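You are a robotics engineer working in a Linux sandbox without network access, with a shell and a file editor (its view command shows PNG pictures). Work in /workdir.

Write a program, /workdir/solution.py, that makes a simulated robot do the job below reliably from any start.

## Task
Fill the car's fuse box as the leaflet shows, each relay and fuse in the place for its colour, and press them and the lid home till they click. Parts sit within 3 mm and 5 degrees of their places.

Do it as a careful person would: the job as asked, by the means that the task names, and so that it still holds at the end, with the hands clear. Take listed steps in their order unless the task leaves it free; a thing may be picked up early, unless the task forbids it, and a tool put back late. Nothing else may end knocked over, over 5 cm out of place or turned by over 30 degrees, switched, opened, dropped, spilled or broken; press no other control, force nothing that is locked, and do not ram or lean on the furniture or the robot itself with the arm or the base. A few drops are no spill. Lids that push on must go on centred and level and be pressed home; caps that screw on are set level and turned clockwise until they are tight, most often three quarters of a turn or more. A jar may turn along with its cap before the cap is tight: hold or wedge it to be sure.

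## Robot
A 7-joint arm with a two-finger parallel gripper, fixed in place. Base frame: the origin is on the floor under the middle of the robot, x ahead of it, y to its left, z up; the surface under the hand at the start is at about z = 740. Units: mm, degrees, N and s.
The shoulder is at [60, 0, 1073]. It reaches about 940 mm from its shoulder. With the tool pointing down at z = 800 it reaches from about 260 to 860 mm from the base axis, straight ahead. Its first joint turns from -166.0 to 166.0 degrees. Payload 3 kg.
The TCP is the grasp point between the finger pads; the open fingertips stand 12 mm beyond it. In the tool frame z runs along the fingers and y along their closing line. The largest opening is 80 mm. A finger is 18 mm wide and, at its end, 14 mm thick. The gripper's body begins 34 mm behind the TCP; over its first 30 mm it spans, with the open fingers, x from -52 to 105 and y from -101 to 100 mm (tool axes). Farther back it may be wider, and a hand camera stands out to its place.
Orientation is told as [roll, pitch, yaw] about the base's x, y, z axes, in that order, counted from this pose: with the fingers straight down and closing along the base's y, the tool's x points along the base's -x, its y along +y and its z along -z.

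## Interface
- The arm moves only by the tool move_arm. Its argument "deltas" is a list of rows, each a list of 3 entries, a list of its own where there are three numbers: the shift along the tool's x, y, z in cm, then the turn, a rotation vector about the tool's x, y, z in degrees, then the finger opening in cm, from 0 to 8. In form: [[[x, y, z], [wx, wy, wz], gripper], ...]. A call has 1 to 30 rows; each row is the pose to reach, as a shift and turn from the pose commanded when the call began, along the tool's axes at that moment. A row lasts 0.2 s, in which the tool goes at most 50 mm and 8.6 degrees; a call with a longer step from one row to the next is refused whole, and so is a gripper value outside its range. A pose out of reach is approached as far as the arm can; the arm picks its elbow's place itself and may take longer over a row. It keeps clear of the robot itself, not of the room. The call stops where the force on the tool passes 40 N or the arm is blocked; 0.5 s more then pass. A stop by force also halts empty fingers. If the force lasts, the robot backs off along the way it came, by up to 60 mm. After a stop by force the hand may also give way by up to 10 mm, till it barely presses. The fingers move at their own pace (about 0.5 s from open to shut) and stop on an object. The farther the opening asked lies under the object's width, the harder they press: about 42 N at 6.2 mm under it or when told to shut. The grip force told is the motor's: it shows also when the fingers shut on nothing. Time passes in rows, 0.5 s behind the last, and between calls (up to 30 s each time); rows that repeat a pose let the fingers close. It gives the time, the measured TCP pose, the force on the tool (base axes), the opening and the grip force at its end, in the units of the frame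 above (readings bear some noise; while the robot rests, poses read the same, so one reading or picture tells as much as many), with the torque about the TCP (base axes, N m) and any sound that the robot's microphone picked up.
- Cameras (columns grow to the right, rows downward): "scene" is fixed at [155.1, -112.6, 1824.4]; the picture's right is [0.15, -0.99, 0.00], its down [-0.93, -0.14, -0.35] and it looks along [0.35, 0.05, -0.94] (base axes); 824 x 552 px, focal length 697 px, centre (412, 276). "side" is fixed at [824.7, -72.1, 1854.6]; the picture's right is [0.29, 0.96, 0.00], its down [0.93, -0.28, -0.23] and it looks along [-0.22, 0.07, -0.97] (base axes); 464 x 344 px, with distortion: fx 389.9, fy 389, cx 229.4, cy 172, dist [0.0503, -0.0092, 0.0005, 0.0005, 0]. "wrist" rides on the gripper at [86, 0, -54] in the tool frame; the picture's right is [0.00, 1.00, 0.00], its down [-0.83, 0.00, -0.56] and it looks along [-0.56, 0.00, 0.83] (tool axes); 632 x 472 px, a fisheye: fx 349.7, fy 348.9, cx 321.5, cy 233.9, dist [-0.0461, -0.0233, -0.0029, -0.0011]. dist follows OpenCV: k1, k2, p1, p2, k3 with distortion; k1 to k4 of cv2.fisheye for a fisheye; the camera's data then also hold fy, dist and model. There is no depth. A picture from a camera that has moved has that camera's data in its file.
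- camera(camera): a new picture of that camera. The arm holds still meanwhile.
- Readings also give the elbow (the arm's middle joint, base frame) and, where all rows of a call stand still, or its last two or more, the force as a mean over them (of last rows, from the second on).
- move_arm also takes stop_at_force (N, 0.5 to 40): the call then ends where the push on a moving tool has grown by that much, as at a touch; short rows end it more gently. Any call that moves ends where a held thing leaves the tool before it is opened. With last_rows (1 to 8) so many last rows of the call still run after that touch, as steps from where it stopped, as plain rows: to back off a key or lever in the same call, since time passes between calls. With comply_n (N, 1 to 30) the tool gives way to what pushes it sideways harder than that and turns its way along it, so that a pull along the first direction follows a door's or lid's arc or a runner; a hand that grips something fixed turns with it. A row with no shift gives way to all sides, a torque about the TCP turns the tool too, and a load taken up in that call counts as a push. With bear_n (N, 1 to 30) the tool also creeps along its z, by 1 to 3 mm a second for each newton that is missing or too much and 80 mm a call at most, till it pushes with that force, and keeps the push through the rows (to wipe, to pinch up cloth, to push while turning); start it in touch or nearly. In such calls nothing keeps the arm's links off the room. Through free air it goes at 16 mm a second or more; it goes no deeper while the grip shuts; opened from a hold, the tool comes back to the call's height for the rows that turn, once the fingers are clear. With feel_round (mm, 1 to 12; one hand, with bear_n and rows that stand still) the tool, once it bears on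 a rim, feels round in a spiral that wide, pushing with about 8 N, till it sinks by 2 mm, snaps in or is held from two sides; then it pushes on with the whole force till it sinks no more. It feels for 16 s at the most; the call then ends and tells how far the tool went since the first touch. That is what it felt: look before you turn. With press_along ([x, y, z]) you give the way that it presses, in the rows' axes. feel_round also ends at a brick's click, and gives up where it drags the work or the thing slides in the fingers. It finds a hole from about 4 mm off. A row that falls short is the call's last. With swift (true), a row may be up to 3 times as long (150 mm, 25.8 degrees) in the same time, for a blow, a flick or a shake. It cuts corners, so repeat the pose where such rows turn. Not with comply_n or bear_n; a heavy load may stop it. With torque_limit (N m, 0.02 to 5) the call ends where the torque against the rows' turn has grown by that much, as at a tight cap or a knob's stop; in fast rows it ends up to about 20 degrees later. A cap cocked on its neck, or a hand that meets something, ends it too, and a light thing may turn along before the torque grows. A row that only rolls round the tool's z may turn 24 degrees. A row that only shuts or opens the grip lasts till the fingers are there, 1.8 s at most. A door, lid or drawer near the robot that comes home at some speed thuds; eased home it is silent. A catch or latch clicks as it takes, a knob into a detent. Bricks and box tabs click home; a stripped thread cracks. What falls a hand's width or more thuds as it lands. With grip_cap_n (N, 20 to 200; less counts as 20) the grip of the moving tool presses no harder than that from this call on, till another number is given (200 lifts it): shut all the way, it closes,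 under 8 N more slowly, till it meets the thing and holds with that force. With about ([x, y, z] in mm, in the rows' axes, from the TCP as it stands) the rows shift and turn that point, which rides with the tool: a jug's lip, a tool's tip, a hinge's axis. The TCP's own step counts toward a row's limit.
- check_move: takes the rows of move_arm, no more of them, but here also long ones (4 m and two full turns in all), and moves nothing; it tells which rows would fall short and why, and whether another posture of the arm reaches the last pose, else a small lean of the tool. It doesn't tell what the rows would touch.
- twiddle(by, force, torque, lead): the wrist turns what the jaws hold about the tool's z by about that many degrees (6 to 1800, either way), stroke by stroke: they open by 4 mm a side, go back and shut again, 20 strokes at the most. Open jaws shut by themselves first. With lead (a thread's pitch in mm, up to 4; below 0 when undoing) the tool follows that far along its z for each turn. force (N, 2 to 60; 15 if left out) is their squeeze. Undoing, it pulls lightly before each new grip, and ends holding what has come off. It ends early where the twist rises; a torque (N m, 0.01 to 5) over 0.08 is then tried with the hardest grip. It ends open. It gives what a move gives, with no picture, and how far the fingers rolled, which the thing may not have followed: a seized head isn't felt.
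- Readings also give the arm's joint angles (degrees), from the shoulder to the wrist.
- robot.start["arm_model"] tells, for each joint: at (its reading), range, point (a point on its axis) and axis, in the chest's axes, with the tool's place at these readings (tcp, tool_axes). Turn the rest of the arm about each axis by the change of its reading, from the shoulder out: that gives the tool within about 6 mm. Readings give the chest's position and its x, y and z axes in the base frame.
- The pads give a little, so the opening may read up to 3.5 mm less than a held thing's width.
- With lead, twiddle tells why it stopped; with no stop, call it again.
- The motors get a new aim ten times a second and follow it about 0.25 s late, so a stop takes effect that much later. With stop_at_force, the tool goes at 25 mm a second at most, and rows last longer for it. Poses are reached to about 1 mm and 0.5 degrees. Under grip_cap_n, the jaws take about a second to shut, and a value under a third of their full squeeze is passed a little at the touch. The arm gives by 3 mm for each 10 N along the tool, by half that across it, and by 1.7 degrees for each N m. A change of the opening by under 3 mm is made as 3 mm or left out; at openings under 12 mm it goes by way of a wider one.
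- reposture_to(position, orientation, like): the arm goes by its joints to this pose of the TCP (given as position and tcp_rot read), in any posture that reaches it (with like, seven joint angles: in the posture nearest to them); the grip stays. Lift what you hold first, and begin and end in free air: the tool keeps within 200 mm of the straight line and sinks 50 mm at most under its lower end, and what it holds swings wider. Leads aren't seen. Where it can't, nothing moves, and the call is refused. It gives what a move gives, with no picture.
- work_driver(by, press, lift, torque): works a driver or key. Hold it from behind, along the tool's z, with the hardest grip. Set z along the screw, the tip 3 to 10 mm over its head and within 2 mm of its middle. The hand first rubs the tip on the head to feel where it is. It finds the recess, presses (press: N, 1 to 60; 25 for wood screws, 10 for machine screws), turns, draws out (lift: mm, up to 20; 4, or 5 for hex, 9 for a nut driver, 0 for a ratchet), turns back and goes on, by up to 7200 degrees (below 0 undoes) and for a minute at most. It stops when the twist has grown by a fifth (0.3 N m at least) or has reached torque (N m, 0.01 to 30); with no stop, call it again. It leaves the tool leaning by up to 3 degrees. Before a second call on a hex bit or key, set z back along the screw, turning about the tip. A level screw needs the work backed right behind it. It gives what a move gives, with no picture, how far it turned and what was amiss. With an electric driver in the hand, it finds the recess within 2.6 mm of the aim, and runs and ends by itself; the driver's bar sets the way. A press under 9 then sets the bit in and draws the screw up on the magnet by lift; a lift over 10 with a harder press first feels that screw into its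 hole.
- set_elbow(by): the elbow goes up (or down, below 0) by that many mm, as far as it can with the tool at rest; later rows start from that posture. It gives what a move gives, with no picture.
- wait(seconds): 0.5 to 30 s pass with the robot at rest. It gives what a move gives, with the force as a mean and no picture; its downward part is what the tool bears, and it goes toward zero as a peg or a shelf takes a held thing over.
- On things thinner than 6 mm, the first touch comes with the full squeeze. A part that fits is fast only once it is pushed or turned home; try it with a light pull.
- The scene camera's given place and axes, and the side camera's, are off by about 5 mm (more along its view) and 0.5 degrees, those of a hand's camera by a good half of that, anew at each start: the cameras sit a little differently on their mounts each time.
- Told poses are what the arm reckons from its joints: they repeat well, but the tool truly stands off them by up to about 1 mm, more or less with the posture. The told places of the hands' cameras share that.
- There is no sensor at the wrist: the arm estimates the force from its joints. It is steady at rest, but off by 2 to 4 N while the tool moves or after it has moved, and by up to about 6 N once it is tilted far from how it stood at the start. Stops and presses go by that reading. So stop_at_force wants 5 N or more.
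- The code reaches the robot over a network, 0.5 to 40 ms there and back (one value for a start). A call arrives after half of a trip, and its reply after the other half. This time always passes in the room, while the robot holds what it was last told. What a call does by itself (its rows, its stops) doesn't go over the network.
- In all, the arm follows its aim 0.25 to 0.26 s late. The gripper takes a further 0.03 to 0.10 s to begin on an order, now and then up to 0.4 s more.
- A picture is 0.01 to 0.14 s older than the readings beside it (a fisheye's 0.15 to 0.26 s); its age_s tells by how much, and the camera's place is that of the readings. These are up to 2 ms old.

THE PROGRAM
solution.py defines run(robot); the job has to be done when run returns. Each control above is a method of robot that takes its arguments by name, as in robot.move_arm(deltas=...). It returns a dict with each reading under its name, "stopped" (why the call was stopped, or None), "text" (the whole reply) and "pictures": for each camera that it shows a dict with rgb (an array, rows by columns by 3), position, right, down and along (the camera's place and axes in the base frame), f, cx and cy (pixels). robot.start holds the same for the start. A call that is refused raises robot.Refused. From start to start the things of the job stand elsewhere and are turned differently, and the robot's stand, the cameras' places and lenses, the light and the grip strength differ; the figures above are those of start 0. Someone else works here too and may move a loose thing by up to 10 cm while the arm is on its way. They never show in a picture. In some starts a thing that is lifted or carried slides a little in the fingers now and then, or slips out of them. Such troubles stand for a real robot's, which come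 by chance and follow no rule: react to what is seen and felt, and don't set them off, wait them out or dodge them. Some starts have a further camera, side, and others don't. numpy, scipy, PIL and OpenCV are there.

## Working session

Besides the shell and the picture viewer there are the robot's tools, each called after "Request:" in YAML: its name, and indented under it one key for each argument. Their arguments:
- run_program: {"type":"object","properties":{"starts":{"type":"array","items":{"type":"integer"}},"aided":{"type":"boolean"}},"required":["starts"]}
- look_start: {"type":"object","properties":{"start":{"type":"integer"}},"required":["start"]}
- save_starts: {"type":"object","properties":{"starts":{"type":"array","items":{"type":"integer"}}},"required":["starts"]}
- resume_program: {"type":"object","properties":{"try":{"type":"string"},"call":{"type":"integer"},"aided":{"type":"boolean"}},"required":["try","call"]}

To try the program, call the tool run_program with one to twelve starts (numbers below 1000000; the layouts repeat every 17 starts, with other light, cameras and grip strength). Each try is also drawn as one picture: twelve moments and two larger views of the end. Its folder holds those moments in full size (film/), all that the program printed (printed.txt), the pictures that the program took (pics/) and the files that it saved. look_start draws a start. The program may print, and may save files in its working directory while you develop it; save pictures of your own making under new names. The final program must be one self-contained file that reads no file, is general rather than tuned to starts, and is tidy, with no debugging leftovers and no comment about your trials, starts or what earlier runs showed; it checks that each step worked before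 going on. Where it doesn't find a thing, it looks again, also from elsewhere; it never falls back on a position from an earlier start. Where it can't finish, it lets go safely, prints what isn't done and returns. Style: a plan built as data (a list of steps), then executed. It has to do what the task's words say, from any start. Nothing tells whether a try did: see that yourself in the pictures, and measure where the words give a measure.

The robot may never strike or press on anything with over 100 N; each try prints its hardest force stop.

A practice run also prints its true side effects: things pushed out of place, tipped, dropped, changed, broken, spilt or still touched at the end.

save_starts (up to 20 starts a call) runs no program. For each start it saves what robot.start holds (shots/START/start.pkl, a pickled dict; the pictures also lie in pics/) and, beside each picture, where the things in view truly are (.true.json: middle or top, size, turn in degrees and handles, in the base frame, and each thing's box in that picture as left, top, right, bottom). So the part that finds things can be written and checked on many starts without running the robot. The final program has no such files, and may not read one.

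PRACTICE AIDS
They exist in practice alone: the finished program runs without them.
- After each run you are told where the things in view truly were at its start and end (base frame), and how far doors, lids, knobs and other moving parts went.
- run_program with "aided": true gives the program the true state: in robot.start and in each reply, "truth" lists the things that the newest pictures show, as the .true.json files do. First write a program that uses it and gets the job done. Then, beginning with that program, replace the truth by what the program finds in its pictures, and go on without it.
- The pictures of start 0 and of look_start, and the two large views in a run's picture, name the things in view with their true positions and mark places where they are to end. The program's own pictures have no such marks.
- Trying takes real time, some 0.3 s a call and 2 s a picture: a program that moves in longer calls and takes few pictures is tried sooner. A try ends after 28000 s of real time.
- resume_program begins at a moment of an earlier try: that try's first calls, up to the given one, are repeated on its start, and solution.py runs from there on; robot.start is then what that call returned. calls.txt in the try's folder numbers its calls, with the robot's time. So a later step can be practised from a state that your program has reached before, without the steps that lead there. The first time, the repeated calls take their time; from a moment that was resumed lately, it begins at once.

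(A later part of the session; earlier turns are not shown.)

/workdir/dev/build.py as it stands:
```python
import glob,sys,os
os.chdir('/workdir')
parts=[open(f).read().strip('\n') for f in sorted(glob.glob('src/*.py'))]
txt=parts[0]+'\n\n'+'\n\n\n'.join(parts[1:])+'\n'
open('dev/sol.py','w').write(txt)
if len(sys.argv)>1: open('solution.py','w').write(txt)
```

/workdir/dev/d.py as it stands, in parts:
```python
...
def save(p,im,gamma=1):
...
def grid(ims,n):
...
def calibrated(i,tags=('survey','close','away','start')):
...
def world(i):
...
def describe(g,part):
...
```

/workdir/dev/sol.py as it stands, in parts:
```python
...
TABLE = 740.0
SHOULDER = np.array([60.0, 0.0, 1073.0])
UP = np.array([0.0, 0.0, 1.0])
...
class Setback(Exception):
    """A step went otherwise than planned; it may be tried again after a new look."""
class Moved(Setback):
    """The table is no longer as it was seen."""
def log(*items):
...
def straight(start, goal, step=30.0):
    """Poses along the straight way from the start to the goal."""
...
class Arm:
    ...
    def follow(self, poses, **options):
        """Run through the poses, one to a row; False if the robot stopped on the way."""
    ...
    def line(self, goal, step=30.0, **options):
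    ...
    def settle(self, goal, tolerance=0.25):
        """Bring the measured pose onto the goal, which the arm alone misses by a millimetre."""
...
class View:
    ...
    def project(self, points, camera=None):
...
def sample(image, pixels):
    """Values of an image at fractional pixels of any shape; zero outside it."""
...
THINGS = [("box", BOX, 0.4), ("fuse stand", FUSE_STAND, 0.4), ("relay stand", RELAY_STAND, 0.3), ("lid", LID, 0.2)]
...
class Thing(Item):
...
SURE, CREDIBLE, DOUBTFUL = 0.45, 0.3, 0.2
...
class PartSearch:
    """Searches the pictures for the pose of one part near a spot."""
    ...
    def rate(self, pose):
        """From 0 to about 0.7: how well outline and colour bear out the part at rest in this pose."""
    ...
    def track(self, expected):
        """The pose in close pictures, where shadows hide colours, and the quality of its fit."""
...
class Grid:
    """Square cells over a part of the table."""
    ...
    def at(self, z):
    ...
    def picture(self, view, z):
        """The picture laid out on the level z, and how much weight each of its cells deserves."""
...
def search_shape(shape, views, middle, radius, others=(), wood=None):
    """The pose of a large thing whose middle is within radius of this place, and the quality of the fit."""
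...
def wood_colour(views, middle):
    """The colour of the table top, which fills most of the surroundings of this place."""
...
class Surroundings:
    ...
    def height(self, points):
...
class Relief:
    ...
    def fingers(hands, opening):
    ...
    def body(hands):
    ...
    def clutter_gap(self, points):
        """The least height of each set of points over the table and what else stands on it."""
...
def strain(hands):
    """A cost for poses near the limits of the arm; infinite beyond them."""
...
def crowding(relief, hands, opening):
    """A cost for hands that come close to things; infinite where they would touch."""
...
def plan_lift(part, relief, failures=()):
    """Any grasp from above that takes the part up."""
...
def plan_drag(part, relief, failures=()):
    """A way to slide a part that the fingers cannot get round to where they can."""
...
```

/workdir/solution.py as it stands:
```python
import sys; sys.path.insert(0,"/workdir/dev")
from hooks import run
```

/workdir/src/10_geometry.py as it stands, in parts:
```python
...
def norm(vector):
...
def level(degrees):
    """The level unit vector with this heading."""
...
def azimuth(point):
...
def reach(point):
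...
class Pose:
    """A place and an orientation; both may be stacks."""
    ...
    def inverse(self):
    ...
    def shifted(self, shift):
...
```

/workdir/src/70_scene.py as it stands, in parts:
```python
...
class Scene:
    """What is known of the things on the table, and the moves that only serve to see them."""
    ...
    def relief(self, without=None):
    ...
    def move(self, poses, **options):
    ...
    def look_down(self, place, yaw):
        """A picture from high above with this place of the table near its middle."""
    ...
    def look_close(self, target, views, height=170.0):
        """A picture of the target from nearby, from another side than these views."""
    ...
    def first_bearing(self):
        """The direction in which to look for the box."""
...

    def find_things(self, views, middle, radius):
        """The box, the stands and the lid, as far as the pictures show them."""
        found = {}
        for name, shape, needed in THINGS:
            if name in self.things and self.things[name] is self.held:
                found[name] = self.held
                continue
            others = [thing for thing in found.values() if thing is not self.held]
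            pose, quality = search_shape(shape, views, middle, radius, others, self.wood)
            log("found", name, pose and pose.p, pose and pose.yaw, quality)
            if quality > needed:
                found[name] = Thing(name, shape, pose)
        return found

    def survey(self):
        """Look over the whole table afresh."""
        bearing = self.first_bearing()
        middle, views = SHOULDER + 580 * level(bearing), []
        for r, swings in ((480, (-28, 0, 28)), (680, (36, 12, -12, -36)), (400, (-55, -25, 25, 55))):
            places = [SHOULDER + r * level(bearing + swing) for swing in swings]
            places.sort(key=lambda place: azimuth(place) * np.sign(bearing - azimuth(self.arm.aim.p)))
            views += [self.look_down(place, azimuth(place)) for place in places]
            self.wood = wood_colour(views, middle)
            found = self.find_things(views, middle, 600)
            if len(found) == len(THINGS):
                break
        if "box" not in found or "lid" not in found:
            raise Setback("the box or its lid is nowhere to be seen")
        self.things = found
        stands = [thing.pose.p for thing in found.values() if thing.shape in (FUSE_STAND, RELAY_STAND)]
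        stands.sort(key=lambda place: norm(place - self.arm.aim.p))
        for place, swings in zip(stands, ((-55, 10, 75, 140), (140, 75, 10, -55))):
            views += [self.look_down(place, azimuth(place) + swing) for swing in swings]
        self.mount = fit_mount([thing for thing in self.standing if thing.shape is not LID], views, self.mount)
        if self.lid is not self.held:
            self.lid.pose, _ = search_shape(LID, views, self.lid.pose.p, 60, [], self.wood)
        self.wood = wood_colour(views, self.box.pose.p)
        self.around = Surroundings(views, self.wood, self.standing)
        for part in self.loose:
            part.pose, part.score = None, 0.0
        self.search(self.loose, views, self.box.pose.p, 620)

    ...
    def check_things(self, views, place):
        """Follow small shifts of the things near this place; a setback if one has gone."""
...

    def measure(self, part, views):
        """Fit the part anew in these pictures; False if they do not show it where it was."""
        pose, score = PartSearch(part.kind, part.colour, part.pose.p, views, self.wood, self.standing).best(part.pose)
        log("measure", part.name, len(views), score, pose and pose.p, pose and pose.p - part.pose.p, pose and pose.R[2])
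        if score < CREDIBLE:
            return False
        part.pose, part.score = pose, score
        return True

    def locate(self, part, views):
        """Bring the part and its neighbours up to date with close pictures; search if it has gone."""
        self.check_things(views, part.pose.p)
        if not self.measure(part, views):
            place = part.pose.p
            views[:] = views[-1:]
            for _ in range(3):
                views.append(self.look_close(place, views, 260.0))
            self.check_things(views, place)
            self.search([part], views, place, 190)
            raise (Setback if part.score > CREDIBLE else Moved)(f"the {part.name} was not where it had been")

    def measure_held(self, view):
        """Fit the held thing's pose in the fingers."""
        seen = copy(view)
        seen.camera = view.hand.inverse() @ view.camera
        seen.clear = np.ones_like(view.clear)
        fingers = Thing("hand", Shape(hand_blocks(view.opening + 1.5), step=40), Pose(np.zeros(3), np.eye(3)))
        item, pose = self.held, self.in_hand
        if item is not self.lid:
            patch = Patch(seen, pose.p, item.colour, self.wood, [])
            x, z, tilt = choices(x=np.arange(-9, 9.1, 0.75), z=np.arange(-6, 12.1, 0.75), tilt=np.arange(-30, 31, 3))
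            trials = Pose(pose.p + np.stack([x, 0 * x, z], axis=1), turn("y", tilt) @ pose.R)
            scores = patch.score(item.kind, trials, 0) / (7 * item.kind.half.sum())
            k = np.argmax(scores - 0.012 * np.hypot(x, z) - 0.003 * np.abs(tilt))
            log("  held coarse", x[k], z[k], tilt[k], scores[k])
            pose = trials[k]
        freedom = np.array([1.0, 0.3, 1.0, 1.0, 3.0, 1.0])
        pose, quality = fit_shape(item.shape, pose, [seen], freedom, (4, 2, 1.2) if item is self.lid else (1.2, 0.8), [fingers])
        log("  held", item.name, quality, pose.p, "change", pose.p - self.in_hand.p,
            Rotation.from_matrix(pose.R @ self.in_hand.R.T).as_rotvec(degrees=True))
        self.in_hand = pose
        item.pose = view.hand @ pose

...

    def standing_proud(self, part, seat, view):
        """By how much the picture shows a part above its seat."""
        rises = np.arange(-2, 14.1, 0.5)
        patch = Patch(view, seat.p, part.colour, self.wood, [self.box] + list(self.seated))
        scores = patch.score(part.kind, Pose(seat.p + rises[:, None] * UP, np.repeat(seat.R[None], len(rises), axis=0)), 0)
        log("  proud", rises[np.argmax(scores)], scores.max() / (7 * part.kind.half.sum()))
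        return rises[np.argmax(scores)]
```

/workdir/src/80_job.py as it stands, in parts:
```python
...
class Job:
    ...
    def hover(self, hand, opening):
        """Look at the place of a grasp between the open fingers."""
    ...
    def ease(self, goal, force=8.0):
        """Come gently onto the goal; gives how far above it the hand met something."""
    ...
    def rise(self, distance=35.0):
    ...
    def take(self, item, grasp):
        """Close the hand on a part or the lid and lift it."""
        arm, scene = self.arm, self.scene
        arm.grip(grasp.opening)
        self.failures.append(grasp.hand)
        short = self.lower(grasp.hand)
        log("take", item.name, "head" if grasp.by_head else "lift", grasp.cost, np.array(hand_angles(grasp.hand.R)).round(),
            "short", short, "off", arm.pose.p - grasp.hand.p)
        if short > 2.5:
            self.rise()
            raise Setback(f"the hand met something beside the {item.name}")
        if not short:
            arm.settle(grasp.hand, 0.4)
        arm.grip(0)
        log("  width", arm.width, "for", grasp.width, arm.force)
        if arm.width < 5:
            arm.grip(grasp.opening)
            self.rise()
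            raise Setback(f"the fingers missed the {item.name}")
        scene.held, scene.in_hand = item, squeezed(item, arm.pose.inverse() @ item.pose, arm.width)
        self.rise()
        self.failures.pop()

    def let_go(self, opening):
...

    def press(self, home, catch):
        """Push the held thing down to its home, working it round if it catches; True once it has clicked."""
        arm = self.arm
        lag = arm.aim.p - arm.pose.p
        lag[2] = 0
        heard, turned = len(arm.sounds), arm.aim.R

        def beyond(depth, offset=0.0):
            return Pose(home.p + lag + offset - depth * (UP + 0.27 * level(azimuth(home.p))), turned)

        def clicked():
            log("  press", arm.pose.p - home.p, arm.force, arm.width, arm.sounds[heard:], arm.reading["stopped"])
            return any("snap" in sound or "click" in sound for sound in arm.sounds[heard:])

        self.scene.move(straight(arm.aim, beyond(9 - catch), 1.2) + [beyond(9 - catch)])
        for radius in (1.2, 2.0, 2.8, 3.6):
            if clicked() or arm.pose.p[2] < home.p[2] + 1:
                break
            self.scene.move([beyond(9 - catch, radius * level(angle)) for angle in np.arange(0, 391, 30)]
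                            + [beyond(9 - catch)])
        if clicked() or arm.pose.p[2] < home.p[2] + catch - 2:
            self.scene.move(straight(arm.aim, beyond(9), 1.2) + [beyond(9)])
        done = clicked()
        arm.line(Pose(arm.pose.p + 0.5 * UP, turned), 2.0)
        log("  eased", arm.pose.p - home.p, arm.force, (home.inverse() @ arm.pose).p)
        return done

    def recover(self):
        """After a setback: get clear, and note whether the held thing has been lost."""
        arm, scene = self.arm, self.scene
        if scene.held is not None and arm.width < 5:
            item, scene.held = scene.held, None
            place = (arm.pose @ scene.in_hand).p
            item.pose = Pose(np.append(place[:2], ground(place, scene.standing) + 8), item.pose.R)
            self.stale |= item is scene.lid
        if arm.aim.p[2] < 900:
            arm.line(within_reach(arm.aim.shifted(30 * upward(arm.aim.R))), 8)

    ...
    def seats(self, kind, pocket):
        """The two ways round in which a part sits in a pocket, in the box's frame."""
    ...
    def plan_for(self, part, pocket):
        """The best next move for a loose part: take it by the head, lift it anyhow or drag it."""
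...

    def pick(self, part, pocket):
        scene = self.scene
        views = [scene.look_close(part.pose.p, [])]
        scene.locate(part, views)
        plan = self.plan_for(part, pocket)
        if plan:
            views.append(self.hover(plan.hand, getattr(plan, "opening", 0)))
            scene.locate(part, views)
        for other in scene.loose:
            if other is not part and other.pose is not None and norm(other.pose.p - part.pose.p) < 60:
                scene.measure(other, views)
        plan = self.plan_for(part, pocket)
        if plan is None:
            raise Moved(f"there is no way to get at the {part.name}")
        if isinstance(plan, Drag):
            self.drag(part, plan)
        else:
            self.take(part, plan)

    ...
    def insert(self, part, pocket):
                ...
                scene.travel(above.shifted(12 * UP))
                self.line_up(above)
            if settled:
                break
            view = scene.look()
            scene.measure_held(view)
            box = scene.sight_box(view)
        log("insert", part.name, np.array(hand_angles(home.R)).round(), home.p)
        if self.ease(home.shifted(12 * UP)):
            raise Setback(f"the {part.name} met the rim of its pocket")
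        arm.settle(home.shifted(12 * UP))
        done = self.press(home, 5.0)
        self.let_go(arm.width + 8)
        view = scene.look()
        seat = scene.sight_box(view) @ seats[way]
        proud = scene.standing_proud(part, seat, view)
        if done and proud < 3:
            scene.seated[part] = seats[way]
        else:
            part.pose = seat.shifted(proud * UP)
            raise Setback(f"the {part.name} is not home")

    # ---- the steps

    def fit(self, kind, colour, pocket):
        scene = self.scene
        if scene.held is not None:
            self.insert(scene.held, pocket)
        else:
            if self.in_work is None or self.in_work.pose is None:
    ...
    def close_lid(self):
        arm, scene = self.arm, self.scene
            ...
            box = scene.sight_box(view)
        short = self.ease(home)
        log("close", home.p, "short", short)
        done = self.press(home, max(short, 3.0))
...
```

```bash
cd /workdir; cat dev/d.py; ls runs; ls runs/018*; ls shots | head -40
```

```text
import sys,pickle,time; sys.path.insert(0,'/workdir/dev')
import numpy as np, cv2
np.set_printoptions(precision=2,suppress=True,linewidth=170)
def load(i): return pickle.load(open(f'/workdir/data/{i}.pkl','rb'))
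def tr(D,n): return [t for t in D['truth'] if n in t['name']]
def save(p,im,gamma=1):
    im=np.asarray(im)
    if im.dtype!=np.uint8: im=np.clip(im,0,255).astype(np.uint8)
    if gamma!=1: im=(255*(im/255.)**gamma).astype(np.uint8)
    cv2.imwrite('/workdir/v/'+p,np.ascontiguousarray(im[...,::-1]) if im.ndim==3 else im)
def grid(ims,n):
    ims=list(ims)
    while len(ims)%n: ims.append(ims[0]*0)
    return np.vstack([np.hstack(ims[i:i+n]) for i in range(0,len(ims),n)])
from sol import *
def hand_of(v): return Pose(np.array(v['position'],float),Rotation.from_euler('xyz',v['tcp_rot'],degrees=True).as_matrix()@FINGERS_DOWN)
def crop(view,P,half=32,n=160):
    "virtual pinhole crop centred on P"
    d=unit(P-view.camera.p); r=unit(np.cross(d,-view.camera.R[:,1])*-1); r=unit(-view.camera.R[:,0]-d*dot(-view.camera.R[:,0],d)); dn=np.cross(d,r)
    a=(np.arange(n)+.5)/n*2*half-half
    pts=P+a[None,:,None]*r+a[:,None,None]*dn
    im=cv2.remap(view.rgb,view.project(pts).astype(np.float32),None,cv2.INTER_CUBIC)
    def to(Q):
        q=Q-view.camera.p; q=q*(dot(P-view.camera.p,d)/dot(q,d))[...,None]+view.camera.p-P
        return np.stack([dot(q,r),dot(q,dn)],-1)/(2*half)*n+n/2-.5
    return im,to
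def orth(view,pose,z,w,h,res):
    a=(np.arange(int(w/res))+.5)*res-w/2; b=-((np.arange(int(h/res))+.5)*res-h/2)
    P=np.stack(np.broadcast_arrays(a[None,:],b[:,None],z),-1).astype(float)
    return cv2.remap(view.rgb,view.project(pose.apply(P)).astype(np.float32),None,cv2.INTER_CUBIC)
def tpose(t): return flat_pose(t['centre'][0],t['centre'][1],t['yaw'])
def wviews(D,tags=('survey','close','away','start')):
    out=[]
    for v in D['views']:
        t=v['tag'] if isinstance(v['tag'],str) else v['tag'][0]
        if v['name']=='wrist' and t in tags:
            w=View(v['pic'],hand_of(v),v['opening']); w.tag=v['tag']; w.kind=t; out.append(w)
    return out
NO=Pose(np.zeros(3),np.eye(3))
def draw(im,view,shape,pose,col=(255,0,255),k=1,to=None):
    vis=shape.visible(pose.inverse().apply(view.camera.p)); P=pose.apply(shape.points[vis])
    for u in (to(P) if to else (view.project(P)+.5)*k-.5): cv2.circle(im,(int(u[0]*16),int(u[1]*16)),12,col,-1,cv2.LINE_AA,4)
def face_fit(shape,blocks,items,span=1.5):
    "items: (pose,view). per-face offsets"
    rows=[];rhs=[];W=[]; n=len(blocks)*6
    for pose,view in items:
        m=match_edges(shape,pose,view,span)
        if not m: continue
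        base=m.misses(pose); J=np.zeros((len(base),n))
        for f in range(2):
            nrm=shape.faces[m.index,f].copy(); own=shape.owner[m.index]
            flat=np.array([blocks[o][0][2]==blocks[o][1][2] for o in own])
            if f==0:
                t=shape.tangents[m.index]; side=np.cross(t,UP); c=np.array([(blocks[o][0]+blocks[o][1])/2 for o in own])
                side*=np.sign(dot(side,m.points-c))[:,None]; nrm[flat]=side[flat]
            ax=np.abs(nrm).argmax(1); sg=nrm[np.arange(len(ax)),ax]>0
            d=dot(view.project(pose.apply(m.points+.1*np.abs(nrm)))-m.targets,m.normals)-base
            J[np.arange(len(ax)),own*6+sg*3+ax]+=d/.1
        rows.append(J); rhs.append(base); W.append(m.clarity**2)
    J=np.vstack(rows); b=np.concatenate(rhs); w0=np.concatenate(W); x=np.zeros(n)
    for it in range(6):
        w=w0/(1+((b+J@x)/1.2)**2)**2; H=(J.T*w)@J; x=-np.linalg.solve(H+np.eye(n)*3,(J.T*w)@b)
    for k,(lo,hi) in enumerate(blocks):
        l,h=lo+x[6*k:6*k+3],hi+x[6*k+3:6*k+6]; print(k,'size',h-l,'mid',((l+h)/2)[:2],'z',round(l[2],2),round(h[2],2),'n',np.diag(H)[6*k:6*k+6].astype(int))
def calibrated(i,tags=('survey','close','away','start')):
    D=load(i); V=wviews(D,tags); m=Pose(*pickle.load(open('/workdir/data/mounts.pkl','rb'))[i])
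    for v in V: v.camera=v.told@m
    th=[Thing(n,s,tpose(tr(D,n)[0])) for n,s in (('fuse box',BOX),('fuse stand',FUSE_STAND),('relay stand',RELAY_STAND)) if tr(D,n)]
    return D,V,th
def tparts(D):
    out=[]
    for t in D['truth']:
        if t['name'].endswith(('fuse','relay')) and not any(o['name']==t['name'] and norm(np.array(o['centre'])-t['centre'])<12 for o in out): out.append(t)
    return out
def woodof(V,box):
    rng=np.random.default_rng(0); G=np.c_[box[:2]+rng.uniform(-300,300,(600,2)),np.full(600,740)]
    cols=[]
    for v in V:
        u=v.project(G); ok=sample(v.clear,u)>0; cols.append(sample(v.smooth,u)[ok])
    return np.median(np.vstack(cols),0)
def kind_of(t): return FUSE if t['name'].endswith('fuse') else RELAY
def bbox_centre(kind,pose): return pose.apply([0,0,(kind.half[2]-kind.tip)/2])
def tile(view,kind,pose,txt='',n=140):
    im,to=crop(view,pose.p,n=n); im=(255*(im/255.)**.7).astype(np.uint8); draw(im,view,kind.shape,pose,to=to,col=(0,255,255)); cv2.putText(im,txt,(2,11),0,.38,(255,255,255),1); return im
def world(i):
    S,T,P=pickle.load(open(f'/workdir/data/w{i}.pkl','rb')); sh={'fuse box':BOX,'fuse stand':FUSE_STAND,'relay stand':RELAY_STAND,'lid':LID}
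    return S,[Thing(n,sh[n],Pose(p,R)) for n,p,R in T],[Part(FUSE if n.endswith('fuse') else RELAY,n.split()[0],Pose(p,R),sc) for n,p,R,sc,_ in P]
def describe(g,part):
    if g is None: return 'NONE'
    if isinstance(g,Drag): return f'D c{g.cost:.1f} {g.shift[:2].round()} p{hand_angles(g.hand.R)[1]:.0f}'
    y,p,r=hand_angles(g.hand.R); c=part.pose.R.T@g.hand.R[:,1]; k=np.abs(c).argmax()
    return f"{'H' if g.by_head else 'L'}{'xyz'[k]} c{g.cost:.1f} sk{np.degrees(np.arccos(min(1,abs(c[k])))):.0f} p{p:.0f} r{r:.0f} gap{(g.opening-g.width)/2:.0f}"
def rview(run,n):
    import glob
    r=pickle.load(open(glob.glob(f'/workdir/runs/{run}/view{n:03d}.pkl')[0],'rb')); r['pic']['rgb']=cv2.imdecode(r['pic']['rgb'],1)
    v=View(r['pic'],Pose(*r['hand']),r['opening']); v.camera=v.told@Pose(*r['mount']); v.r=r
    sh={n:s for n,s,_ in THINGS}; v.things=[Thing(k,sh[k],Pose(*p)) for k,p in r['things'].items()]; v.held=r['held']; v.in_hand=r['in_hand'] and Pose(*r['in_hand']); v.wood=r['wood']
    v.parts=[Part(FUSE if n.endswith('fuse') else RELAY,n.split()[0],Pose(*p)) for n,p in r['parts'] if p]
    return v
def nviews(run):
    import glob
    return len(glob.glob(f'/workdir/runs/{run}/view*.pkl'))
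002_start3
003_start0
004_start0
005_start0
006_start0
007_start0
008_start0
009_start0
010_start0
011_start0
012_start18
013_start18
014_start0
015_start17
015_start18
015_start19
015_start20
015_start21
015_start22
016_start23
016_start24
016_start25
016_start26
016_start27
016_start28
016_start29
016_start30
016_start31
016_start32
016_start33
017_start17
018_start17
018_start18
runs/018_start17:
calls.txt
film
film.png
log.txt
pics
printed.txt
solution.py
view000.pkl
view001.pkl
view002.pkl
view003.pkl
view004.pkl
view005.pkl
view006.pkl
view007.pkl
view008.pkl
view009.pkl
view010.pkl
view011.pkl
view012.pkl
view013.pkl
view014.pkl
view015.pkl
view016.pkl
view017.pkl
view018.pkl
view019.pkl
view020.pkl
view021.pkl
view022.pkl
view023.pkl
view024.pkl
view025.pkl
view026.pkl
view027.pkl
view028.pkl
view029.pkl
view030.pkl
view031.pkl
view032.pkl
view033.pkl
view034.pkl
view035.pkl
view036.pkl
view037.pkl
view038.pkl
view039.pkl
view040.pkl
view041.pkl
view042.pkl
view043.pkl
view044.pkl
view045.pkl
view046.pkl
view047.pkl
view048.pkl
view049.pkl
view050.pkl
view051.pkl
view052.pkl
view053.pkl
view054.pkl
view055.pkl
view056.pkl
view057.pkl
view058.pkl
view059.pkl
view060.pkl
view061.pkl
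view062.pkl
view063.pkl
view064.pkl
view065.pkl
view066.pkl
view067.pkl
view068.pkl
view069.pkl
view070.pkl
view071.pkl

runs/018_start18:
calls.txt
film
film.png
log.txt
pics
printed.txt
solution.py
view000.pkl
view001.pkl
view002.pkl
view003.pkl
view004.pkl
view005.pkl
view006.pkl
view007.pkl
view008.pkl
view009.pkl
view010.pkl
view011.pkl
view012.pkl
0
1
10
11
12
13
14
15
16
2
3
4
5
6
7
8
9
```

View /workdir/start0/pics/000_scene.png

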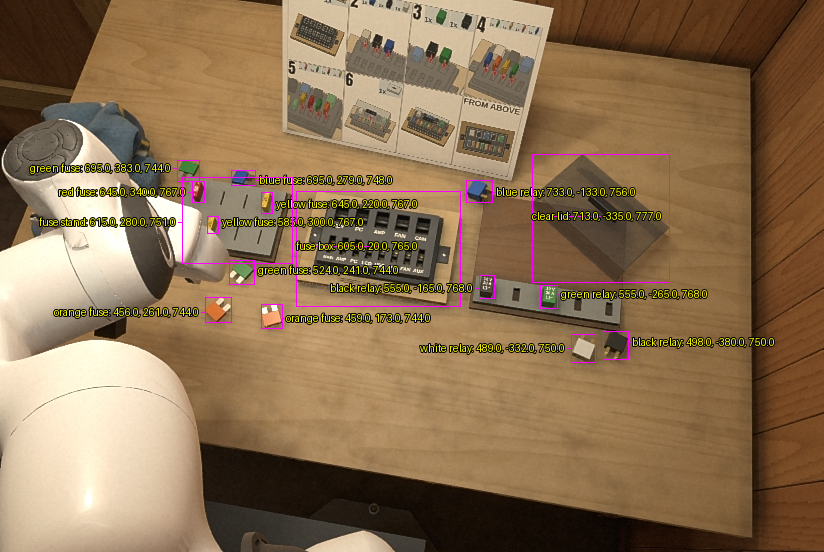

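```bash
cd /workdir; grep -v "^view\|^check\|^found" runs/018_start17/log.txt | cut -c1-220 | head -90
```

```text
===== stand the lid on the table as a rest
search [('white relay', array([ 484., -332.,  750.]), 0.62), ('black relay', array([ 504., -383.,  750.]), 0.57), ('blue relay', array([ 736., -129.,  754.]), 0.53), ('black relay', array([ 556., -166.,  774.]), 0.49), (
lid 0.59 [ 711.11 -334.05  745.15] [-0.    0.08  1.  ]
take lid lift 0.0 [53.  0.  4.] short 0.0 off [1.01 0.35 0.33]
  width 13.9 for 13.7 [-1.5  0.6 -0.8]
  held lid 0.7 [ 0.09  0.18 62.51] change [0.3  0.18 0.27] [ 0.07 -0.04 -0.02]
  held lid 0.71 [ 0.26 -0.07 61.95] change [ 0.18 -0.26 -0.56] [ 0.04 -0.21 -0.02]
park [396.56 447.58 740.  ] 15.0 short 3.65
===== press the white relay home
measure white relay 1 0.0 [ 487.87 -329.37  743.63] [ 3.96  2.15 -6.37] [-0.98 -0.13 -0.14]
search [('white relay', array([ 484., -331.,  750.]), 0.56)]
!!!!! the white relay was not where it had been
measure white relay 1 0.57 [ 483.72 -331.53  750.  ] [ 0.07 -0.32  0.  ] [-1. -0. -0.]
measure white relay 2 0.61 [ 483.67 -331.32  750.  ] [-0.06  0.22  0.  ] [-1. -0. -0.]
measure black relay 2 0.49 [ 504.11 -382.58  750.  ] [0.14 0.01 0.  ] [-1.  0.  0.]
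take white relay lift 0.4 [74.  0.  0.] short 0.0 off [-0.06  0.22  0.5 ]
  width 0.0 for 37.0 [-1.5 -1.5  0.3]
!!!!! the fingers missed the white relay
measure white relay 1 0.05 [ 488.74 -321.38  767.98] [ 5.07  9.94 17.98] [-0.08  0.58  0.81]
search [('white relay', array([ 490., -265.,  750.]), 0.56)]
!!!!! the white relay was not where it had been
measure white relay 1 0.13 [ 490.16 -264.64  750.  ] [ 0.1  -0.03  0.  ] [-1. -0. -0.]
search [('white relay', array([ 490., -265.,  750.]), 0.5)]
!!!!! the white relay was not where it had been
measure white relay 1 0.7 [ 489.76 -264.31  750.  ] [-0.28  0.27  0.  ] [-1. -0.  0.]
measure white relay 2 0.56 [ 489.79 -264.16  750.  ] [0.02 0.15 0.  ] [-1.  0.  0.]
take white relay lift 0.3 [-15.   0.   0.] short 0.0 off [ 0.41 -0.14 -0.07]
  width 27.3 for 28.0 [-1.7 -0.3 -0.3]
  held coarse 0.0 -0.75 0.0 0.28
  held white relay 0.77 [0.19 0.2  5.  ] change [-0.48  0.2  -0.7 ] [-0.44 -0.61 -0.2 ]
lay white relay 0.0 [15.  1. -0.] short 0.7
measure white relay 1 0.44 [342.48 403.43 793.  ] [ 5.89  1.93 -5.8 ] [-0.24 -0.04  0.97]
measure white relay 2 0.38 [336.8  401.52 797.5 ] [-5.68 -1.91  4.5 ] [-1.  0.  0.]
take white relay head 0.44 [-165.   78.   -0.] short 0.0 off [ 0.51 -0.06  0.5 ]
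  width 27.3 for 28.0 [-1.  -3.6  1.1]
  held coarse 0.0 0.0 -3.0 0.17
  held white relay 0.75 [0.91 0.38 9.29] change [ 1.13  0.38 -0.08] [0.86 0.47 0.38]
  box 0.65 [-0.17 -0.39  0.46] [-0.24 -0.32 -0.02]
insert white relay [ 91. -12.   1.] [638.14  86.53 807.21]
  press [0.56 0.47 5.19] [-4.3  1.1 15.3] 27.3 [] None
  press [0.56 0.57 4.99] [-4.7  1.5 15.1] 27.3 [] None
  press [1.26 0.17 4.99] [-3.4 -0.7 13.9] 27.3 [] None
  press [ 1.16 -0.63  5.09] [-2.3 -2.  14.2] 27.3 [] None
  press [0.36 0.57 4.39] [-6.1  1.4 16.8] 27.3 [] None
  press [0.36 0.57 4.39] [-6.1  1.4 16.8] 27.3 [] None
  eased [0.16 0.47 4.59] [ 2.9  1.8 -3.4] [-1.42 -0.1  -4.39]
  box 0.62 [-0.21 -0.08 -0.1 ] [-0.29 -0.18  0.12]
  proud 5.0 0.3
!!!!! the white relay is not home
measure white relay 1 0.64 [637.7   87.26 802.55] [ 0.5  -0.53  0.03] [0. 0. 1.]
measure white relay 2 0.58 [637.94  87.38 802.63] [0.23 0.12 0.08] [-0.  0.  1.]
take white relay head 0.14 [90.  0.  0.] short 0.0 off [-0.14  0.22  0.37]
  width 27.3 for 28.0 [ 0.  -1.1 -0.2]
  held coarse 0.0 0.0 3.0 0.25
  held white relay 0.79 [-0.59  0.25  9.81] change [-0.58  0.25  0.14] [ 0.71 -0.43  0.28]
  box 0.68 [-0.31  0.14 -0.28] [-0.39  0.07  0.04]
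insert white relay [90.  0.  1.] [637.73  87.33 807.4 ]
  press [0.47 0.37 4.8 ] [-4.1 -1.5 16.5] 27.3 [] None
  press [0.37 0.27 4.6 ] [-4.6 -1.4 17. ] 27.3 [] None
  press [0.27 0.27 4.4 ] [-5.1 -1.6 17.3] 27.3 [] None
  press [0.17 0.27 4.3 ] [-5.6  0.1 15.6] 27.3 [] None
  press [0.47 0.37 2.9 ] [-4.6  1.8 12.6] 27.3 [] None
  press [-0.13  0.27  0.3 ] [-1.8  1.2 16. ] 27.3 ['snap'] None
  eased [-0.23  0.27  0.3 ] [ 4.5  3.6 -2.9] [-0.27  0.23 -0.3 ]
  box 0.68 [-0.24  0.08 -0.44] [-0.26 -0.04  0.02]
  proud 7.0 0.23
!!!!! the white relay is not home
measure white relay 1 0.53 [636.72  85.86 802.77] [-0.66 -1.87 -1.59] [-0.93  0.05  0.35]
measure white relay 2 0.48 [637.17  87.69 798.48] [ 0.45  1.82 -4.3 ] [ 0. -0.  1.]
take white relay head 0.14 [90.  0.  0.] short 0.0 off [ 0.33 -0.29  0.22]
  width 27.3 for 28.0 [ 0.8 -1.3  0.8]
  held coarse 0.0 0.0 3.0 0.25
  held white relay 0.78 [-1.17  0.11  9.93] change [-0.89  0.11  0.41] [0.73 0.21 0.3 ]
  box 0.67 [-0.36  0.08 -0.27] [-0.42  0.01  0.08]
insert white relay [91. -0.  1.] [636.5   87.3  807.42]
  press [0.6  0.4  5.18] [-4.3  1.7 13.7] 27.3 [] None
  press [0.5  0.5  4.88] [-4.6  0.9 13.5] 27.3 [] None
  press [0.4  0.5  4.68] [-4.3  0.4 14.8] 27.3 [] None
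  press [0.4  0.5  4.18] [-3.9 -0.7 17.1] 27.3 [] None
  press [0.1  0.5  1.78] [-2.9 -0.2 11.1] 27.3 [] None
  press [-0.1   0.3   0.08] [-1.3 -1.  17.3] 27.3 ['snap'] None
  eased [-0.1   0.3   0.08] [ 6.4  1.8 -3.8] [-0.3   0.1  -0.08]
  box 0.69 [-0.2  -0.03 -0.06] [-0.32 -0.08  0.  ]
  proud 1.0 0.24
===== press the black relay home
measure black relay 1 0.61 [ 555.14 -164.95  773.73] [-0.42  0.69 -0.64] [ 0. -0.  1.]
measure black relay 2 0.59 [ 555.09 -164.83  773.53] [-0.05  0.12 -0.2 ] [ 0. -0.  1.]
take black relay head 0.14 [90.  0.  0.] short 0.0 off [ 0.11 -0.27 -0.33]
  width 27.3 for 28.0 [-2.6 -0.8 -0.6]
  held coarse 0.0 0.0 0.0 0.31
```

```bash
cd /workdir; python3 - <<'EOF'
import re
def sub(f,a,b,n=1):
    s=open(f).read(); assert s.count(a)>=1,(f,a); open(f,'w').write(s.replace(a,b,n))
def between(f,a,b,new):
    s=open(f).read(); i=s.index(a); j=s.index(b,i) if b else len(s); open(f,'w').write(s[:i]+new+s[j:])
S='src/70_scene.py'; J='src/80_job.py'
between(S,'    def measure(self, part, views):','    def measure_held(', '''    def measure(self, part, views):
        """Fit the part anew in close pictures; False if they do not show it where it was."""
        search = PartSearch(part.kind, part.colour, part.pose.p, views, self.wood, self.standing)
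        pose, quality = search.track(part.pose)
        log("measure", part.name, len(search.views), quality, search.views and search.rate(pose), pose.p, pose.p - part.pose.p, pose.R[2])
        if quality < SURE:
            return False
        part.pose = pose
        return True

    def hunt(self, part):
        """Look for a part round the place where it last was."""
        place, views = part.pose.p, []
        for _ in range(4):
            views.append(self.look_close(place, views, 260.0))
        self.check_things(views, place)
        self.search([part], views, place, 190)
        if part.score < CREDIBLE:
            raise Moved(f"the {part.name} is not near its last place")

    def locate(self, part, views):
        """Bring the part and its neighbours up to date with close pictures; a setback if it has gone."""
        place = part.pose.p
        self.check_things(views, place)
        if not self.measure(part, views):
            self.hunt(part)
            if norm(part.pose.p - place) > 5:
                raise Setback(f"the {part.name} was not where it had been")
        for other in self.loose:
            if other is not part and other.pose is not None and norm(other.pose.p - place) < 60:
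                self.measure(other, views)

''')
between(S,'\n    def standing_proud(',None,'')
between(S,'    def find_things(','        if "box" not in found','''    def find_things(self, views, middle, radius):
        """The box, the stands and the lid, as far as the pictures show them, and whether all are beyond doubt."""
        found, sure = {}, True
        for name, shape, needed in THINGS:
            if name in self.things and self.things[name] is self.held:
                found[name] = self.held
                continue
            others = [thing for thing in found.values() if thing is not self.held]
            pose, quality = search_shape(shape, views, middle, radius, others, self.wood)
            log("found", name, pose and pose.p, pose and pose.yaw, quality)
            sure &= quality > 0.4
            if quality > needed:
                found[name] = Thing(name, shape, pose)
        return found, sure

    def survey(self):
        """Look over the whole table afresh."""
        bearing = self.first_bearing()
        middle, views = SHOULDER + 580 * level(bearing), []
        for r, swings in ((480, (-28, 0, 28)), (680, (36, 12, -12, -36)), (400, (-55, -25, 25, 55))):
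            places = [SHOULDER + r * level(bearing + swing) for swing in swings]
            places.sort(key=lambda place: azimuth(place) * np.sign(bearing - azimuth(self.arm.aim.p)))
            views += [self.look_down(place, azimuth(place)) for place in places]
            self.wood = wood_colour(views, middle)
            found, sure = self.find_things(views, middle, 600)
            if sure:
                break
''')
between(J,'    def press(self, home, catch):','    def recover(','''    def press(self, home, lead_in):
        """Push the held thing down to its home, working it round if it catches; True once it has clicked."""
        arm, start = self.arm, self.arm.aim
        if self.ease(home.shifted(lead_in * UP)):
            log("  met", arm.pose.p - home.p, arm.force)
            self.scene.move(straight(arm.aim, start, 6))
            return False
        arm.settle(home.shifted(lead_in * UP))
        lag = (arm.aim.p - arm.pose.p) * [1, 1, 0]
        heard, turned = len(arm.sounds), arm.aim.R

        def beyond(depth, offset=0.0):
            return Pose(home.p + lag + offset - depth * (UP + 0.27 * level(azimuth(home.p))), turned)

        def push(depth):
            return straight(arm.aim, beyond(depth), 1.2) + [beyond(depth)]

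        def clicked():
            log("  press", arm.pose.p - home.p, arm.force, arm.width, arm.sounds[heard:], arm.reading["stopped"])
            return any("snap" in sound or "click" in sound for sound in arm.sounds[heard:])

        arm.follow(push(10))
        for radius in (1.5, 2.8):
            if not clicked() and arm.width > 5:
                arm.follow(push(5) + [beyond(5, radius * level(angle)) for angle in np.arange(0, 391, 30)])
                arm.follow(push(10))
        done = clicked()
        arm.line(Pose(arm.pose.p + 0.5 * UP, turned), 2.0)
        log("  eased", arm.pose.p - home.p, arm.force, (home.inverse() @ arm.pose).p)
        if not done:
            self.scene.move(straight(arm.aim, start, 4))
        return done

''')
between(J,'    def pick(self, part, pocket):','        if plan is None:\n            raise Moved(f"there is no way','''    def pick(self, part, pocket):
        scene = self.scene
        views = [scene.look_close(part.pose.p, [])]
        plan = self.plan_for(part, pocket)
        views.append(self.hover(plan.hand, getattr(plan, "opening", 0)) if plan else scene.look_close(part.pose.p, views))
        scene.locate(part, views)
        plan = self.plan_for(part, pocket)
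''')
between(J,'        if self.ease(home.shifted(12 * UP)):','    # ---- the steps','''        if not self.press(home, 12.0):
            raise Setback(f"the {part.name} did not click")
        self.let_go(arm.width + 8)
        scene.seated[part] = seats[way]

''')
between(J,'        short = self.ease(home)\n','        return True\n\n    def withdraw','''        log("close", home.p)
        if not self.press(home, 10.0):
            raise Setback("the lid did not click")
        self.let_go(30)
''')
sub(J,'''            self.rise()
            raise Setback(f"the fingers missed the {item.name}")''','''            self.rise()
            if item is scene.lid:
                raise Moved("the fingers missed the lid")
            scene.hunt(item)
            raise Setback(f"the fingers missed the {item.name}")''')
EOF
python3 dev/build.py; export OMP_NUM_THREADS=1 OPENBLAS_NUM_THREADS=1; cd dev; cat > t20.py <<'EOF'
from d import *
for i,nm in ((5,'yellow fuse'),(9,'yellow fuse'),(9,'green fuse')):
    S,th,P=world(i); sc=Scene(None,P); sc.around=S; sc.things={'box':th[0],'a':th[1],'b':th[2]}
    for p in P:
        if p.name==nm:
            rel=sc.relief(without=p); g=plan_lift(p,rel); d=plan_drag(p,rel)
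            print(i,nm,p.pose.p,p.pose.R[2],'reach',reach(p.pose.p).round(),'clutter',S.height(p.pose.p[None]),describe(g,p),describe(d,p))
            if g: print('    strain',strain(g.hand[None]),'crowd',crowding(rel,g.hand[None],g.opening),'clutter f/b',rel.clutter_gap(rel.fingers(g.hand,g.opening)),rel.clutter_gap(rel.body(g.hand)))
EOF
python3 t20.py
```

```text
5 yellow fuse [208.91 824.02 748.7 ] [-0.92  0.01 -0.39] reach 837.0 clutter [740.] Lz c12.4 sk11 p20 r12 gap2 D c6.2 [-10.  17.] p22
    strain [0.34] crowd [6.61] clutter f/b 0.7999999999999545 -57.32690351031374
5 yellow fuse [200.85 696.26 773.56] [ 0. -0.  1.] reach 710.0 clutter [740.] Ly c0.4 sk0 p-30 r0 gap5 D c11.2 [-73. -61.] p0
    strain [0.] crowd [0.03] clutter f/b 23.799999999999955 28.627549630850694
9 yellow fuse [376.14 774.18 744.45] [-1. -0. -0.] reach 836.0 clutter [740.] Ly c3.3 sk30 p30 r0 gap5 D c2.8 [19.  7.] p32
    strain [0.08] crowd [0.] clutter f/b 0.7999999999999545 23.102753465267142
9 yellow fuse [272.51 696.58 773.17] [0. 0. 1.] reach 728.0 clutter [740.] Ly c0.5 sk0 p-20 r0 gap5 D c11.2 [-48. -82.] p0
    strain [0.] crowd [0.] clutter f/b 23.799999999999955 48.28731610867624
9 green fuse [196.96 687.36 744.45] [-1. -0. -0.] reach 701.0 clutter [740.] Ly c0.1 sk0 p-10 r0 gap5 D c1.6 [-15. -13.] p0
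    strain [0.] crowd [0.] clutter f/b 0.7999999999999545 42.10724855222213
9 green fuse [314.47 820.51 744.45] [-1. -0. -0.] reach 859.0 clutter [740.] NONE D c6.3 [ 17. -10.] p32
```

```bash
cd /workdir; export OMP_NUM_THREADS=1 OPENBLAS_NUM_THREADS=1; cd dev; cat > t21.py <<'EOF'
from d import *
ims=[]
for i,c in ((5,(209,824)),(9,(340,800))):
    D,V,th=calibrated(i); S,_,P=world(i)
    c=np.array([*c,745.]); V=[v for v in V if sample(v.clear,v.project(c[None]))[0]]; V.sort(key=lambda v:norm(v.camera.p-c))
    g=Grid(c,220,1.0)
    a,_=g.picture(V[0],TABLE); a=(255*(a/255.)**.8)
    h=S.height(g.at(TABLE))-TABLE
    b=np.dstack([np.clip(h*2,0,255)]*3)*.7+a*.3
    ims+=[a[::-1],b[::-1]]
    print([ (t['name'],t['centre'],t.get('size')) for t in D['truth'] if norm(np.array(t['centre'])[:2]-c[:2])<260 and not t['name'].endswith(('fuse','relay'))])
save('a.png',grid(ims,2))
EOF
python3 t21.py
```

```text
[('fuse stand', [237.0, 704.0, 751.0], [180.0, 130.0, 23.0])]
[('fuse stand', [308.0, 704.0, 751.0], [180.0, 130.0, 23.0])]
```

View /workdir/v/a.png

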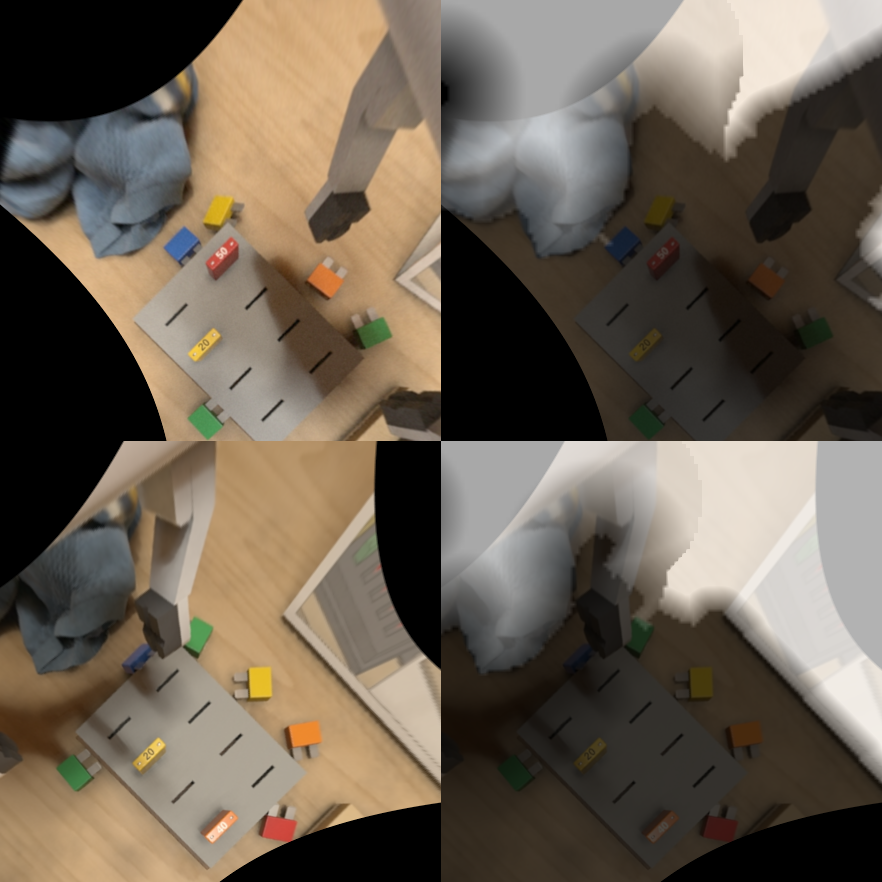

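```bash
cd /workdir; export OMP_NUM_THREADS=1 OPENBLAS_NUM_THREADS=1; cd dev; cat mkworld.py collect.py; cat > t22.py <<'EOF'
from d import *
ims=[]
for i in (5,9):
    D,V,th=calibrated(i); S,_,P=world(i)
    print([(v.tag) for v in V])
    g=S.grid; tot=0; W=1e-9
    for v in V:
        if v.kind in('survey','close'):
            a,w=g.picture(v,TABLE); w=np.sqrt(w); tot=tot+a*w[...,None]; W=W+w
    a=tot/W[...,None]
    ims+=[a[::-1],(a*.5+np.dstack([S.heights*.5,S.taken*40,0*S.heights]))[::-1]]
save('a.png',grid(ims,2))
EOF
python3 t22.py
```

```text
from d import *
for i in eval(sys.argv[1]):
    D,V,th=calibrated(i); box=th[0].pose.p; wood=wood_colour(V,box)
    t=tr(D,'lid')[0]; lp=tpose(t).shifted(6*UP); lp,q=fit_shape(LID,lp,V,ANYHOW); th.append(Thing('lid',LID,lp))
    S=Surroundings([v for v in V if v.kind!='close'],wood,th); P=[]
    for t in tparts(D):
        k=kind_of(t); p,sc=PartSearch(k,t['name'].split()[0],np.array(t['centre'])+[0,0,3*(t['tilt']<20)],V,wood,th).best(); P.append((t['name'],p.p,p.R,sc,t['tilt']))
    pickle.dump((S,[(t.name,t.pose.p,t.pose.R) for t in th],P),open(f'/workdir/data/w{i}.pkl','wb'))
import sys,pickle; sys.path.insert(0,'/workdir/dev')
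from sol import *
np.set_printoptions(precision=1,suppress=True,linewidth=170)
CAM=np.array([86.,0,-54])
def run(robot):
    a=Arm(robot); out=[]; T={}
    def note(o):
        for t in o.get('truth',[]):
            T[(t['name'],)+tuple(np.round(np.array(t['centre'])/15).astype(int))]=t
    def pic(name,tag):
        o=robot.camera(camera=name); note(o)
        p=o['pictures'][name]; out.append(dict(tag=tag,name=name,pic=p,position=a.reading['position'],tcp_rot=a.reading['tcp_rot'],joints=a.reading['joint angles'],opening=a.width))
    def go(g):
        ok=a.follow(a.arc(a.aim,g)+[g]); w,s,b,l=posture(g); j=a.reading['joint angles']
        if not ok: print('go',g.p,np.array(hand_angles(g.R)),'model',round(b),round(l),round(s),'j',j,'' if ok else a.reading['stopped'])
        return ok
    note(robot.start)
    for k,p in robot.start['pictures'].items(): out.append(dict(tag='start',name=k,pic=p,position=a.reading['position'],tcp_rot=a.reading['tcp_rot'],opening=80))
    az0=azimuth(a.aim.p)
    for d in (-35,35):
        az=np.clip(az0+d,-30,80); go(Pose(np.append((SHOULDER+330*level(az))[:2],1060),hand_turn(az,15))); pic('scene','away'); pic('wrist','away')
    get=lambda n:[t for t in T.values() if t['name']==n][0]
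    fs=np.mean([t['centre'] for t in T.values() if t['name'].endswith('fuse')],0); rs=np.mean([t['centre'] for t in T.values() if t['name'].endswith('relay')],0)
    u=level(np.round(heading(rs-fs)/45)*45); v=np.cross(UP,u); b=np.array(get('fuse box')['centre']); fs=b-260*u; rs=b+290*u
    L=norm(rs-fs)
    def view(cam,yaw,pitch):
        R=hand_turn(yaw,pitch); return Pose(cam-R@CAM,R)
    for row,(off,ks) in enumerate(((-170,np.linspace(-80,L+80,5)),(10,np.linspace(L+80,-80,5)))):
        for k in ks:
            c=fs+u*k+v*off; c[2]=1040
            for _ in range(40):
                g=view(c,azimuth(c),(15,30)[row])
                if reachable(g,15): break
                c=c-10*level(azimuth(c))
            go(g); pic('wrist','survey')
    parts=[t for t in T.values() if t['name'].endswith(('fuse','relay'))]
    parts.sort(key=lambda t:-azimuth(np.array(t['centre'])))
    for t in parts:
        c=np.array(t['centre'])
        for side in (-50,50):
            for back in range(0,200,10):
                yaw=azimuth(c)+side; cam=c-70*level(yaw)-back*level(azimuth(c)); cam[2]=935
                g=view(cam,yaw,20)
                if reachable(g,15): break
            go(g); pic('wrist',('close',t['name'],t['centre']))
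    pickle.dump(dict(views=out,truth=list(T.values())),open('data.pkl','wb'))
['start', 'away', 'away', 'survey', 'survey', 'survey', 'survey', 'survey', 'survey', 'survey', 'survey', 'survey', 'survey', ('close', 'orange fuse', [103.0, 541.0, 744.0]), ('close', 'orange fuse', [103.0, 541.0, 744.0]), ('close', 'blue fuse', [179.0, 791.0, 747.0]), ('close', 'blue fuse', [179.0, 791.0, 747.0]), ('close', 'yellow fuse', [215.0, 822.0, 751.0]), ('close', 'yellow fuse', [215.0, 822.0, 751.0]), ('close', 'red fuse', [216.0, 767.0, 767.0]), ('close', 'red fuse', [216.0, 767.0, 767.0]), ('close', 'yellow fuse', [202.0, 697.0, 767.0]), ('close', 'yellow fuse', [202.0, 697.0, 767.0]), ('close', 'green fuse', [201.0, 630.0, 747.0]), ('close', 'green fuse', [201.0, 630.0, 747.0]), ('close', 'orange fuse', [315.0, 765.0, 744.0]), ('close', 'orange fuse', [315.0, 765.0, 744.0]), ('close', 'green fuse', [355.0, 716.0, 744.0]), ('close', 'green fuse', [355.0, 716.0, 744.0]), ('close', 'blue relay', [542.0, 413.0, 758.0]), ('close', 'blue relay', [542.0, 413.0, 758.0]), ('close', 'black relay', [466.0, 324.0, 750.0]), ('close', 'black relay', [466.0, 324.0, 750.0]), ('close', 'green relay', [580.0, 276.0, 768.0]), ('close', 'green relay', [580.0, 276.0, 768.0]), ('close', 'white relay', [722.0, 230.0, 756.0]), ('close', 'white relay', [722.0, 230.0, 756.0]), ('close', 'black relay', [605.0, 184.0, 754.0]), ('close', 'black relay', [605.0, 184.0, 754.0])]
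['start', 'away', 'away', 'survey', 'survey', 'survey', 'survey', 'survey', 'survey', 'survey', 'survey', 'survey', 'survey', ('close', 'green fuse', [202.0, 691.0, 744.0]), ('close', 'green fuse', [202.0, 691.0, 744.0]), ('close', 'blue fuse', [262.0, 792.0, 755.0]), ('close', 'blue fuse', [262.0, 792.0, 755.0]), ('close', 'green fuse', [309.0, 823.0, 744.0]), ('close', 'green fuse', [309.0, 823.0, 744.0]), ('close', 'yellow fuse', [272.0, 697.0, 767.0]), ('close', 'yellow fuse', [272.0, 697.0, 767.0]), ('close', 'yellow fuse', [369.0, 774.0, 744.0]), ('close', 'yellow fuse', [369.0, 774.0, 744.0]), ('close', 'orange fuse', [329.0, 640.0, 767.0]), ('close', 'orange fuse', [329.0, 640.0, 767.0]), ('close', 'orange fuse', [420.0, 719.0, 744.0]), ('close', 'orange fuse', [420.0, 719.0, 744.0]), ('close', 'red fuse', [395.0, 641.0, 747.0]), ('close', 'red fuse', [395.0, 641.0, 747.0]), ('close', 'black relay', [524.0, 314.0, 750.0]), ('close', 'black relay', [524.0, 314.0, 750.0]), ('close', 'blue relay', [615.0, 311.0, 768.0]), ('close', 'blue relay', [615.0, 311.0, 768.0]), ('close', 'green relay', [675.0, 307.0, 758.0]), ('close', 'green relay', [675.0, 307.0, 758.0]), ('close', 'white relay', [650.0, 156.0, 750.0]), ('close', 'white relay', [650.0, 156.0, 750.0]), ('close', 'black relay', [721.0, 148.0, 750.0]), ('close', 'black relay', [721.0, 148.0, 750.0])]
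```

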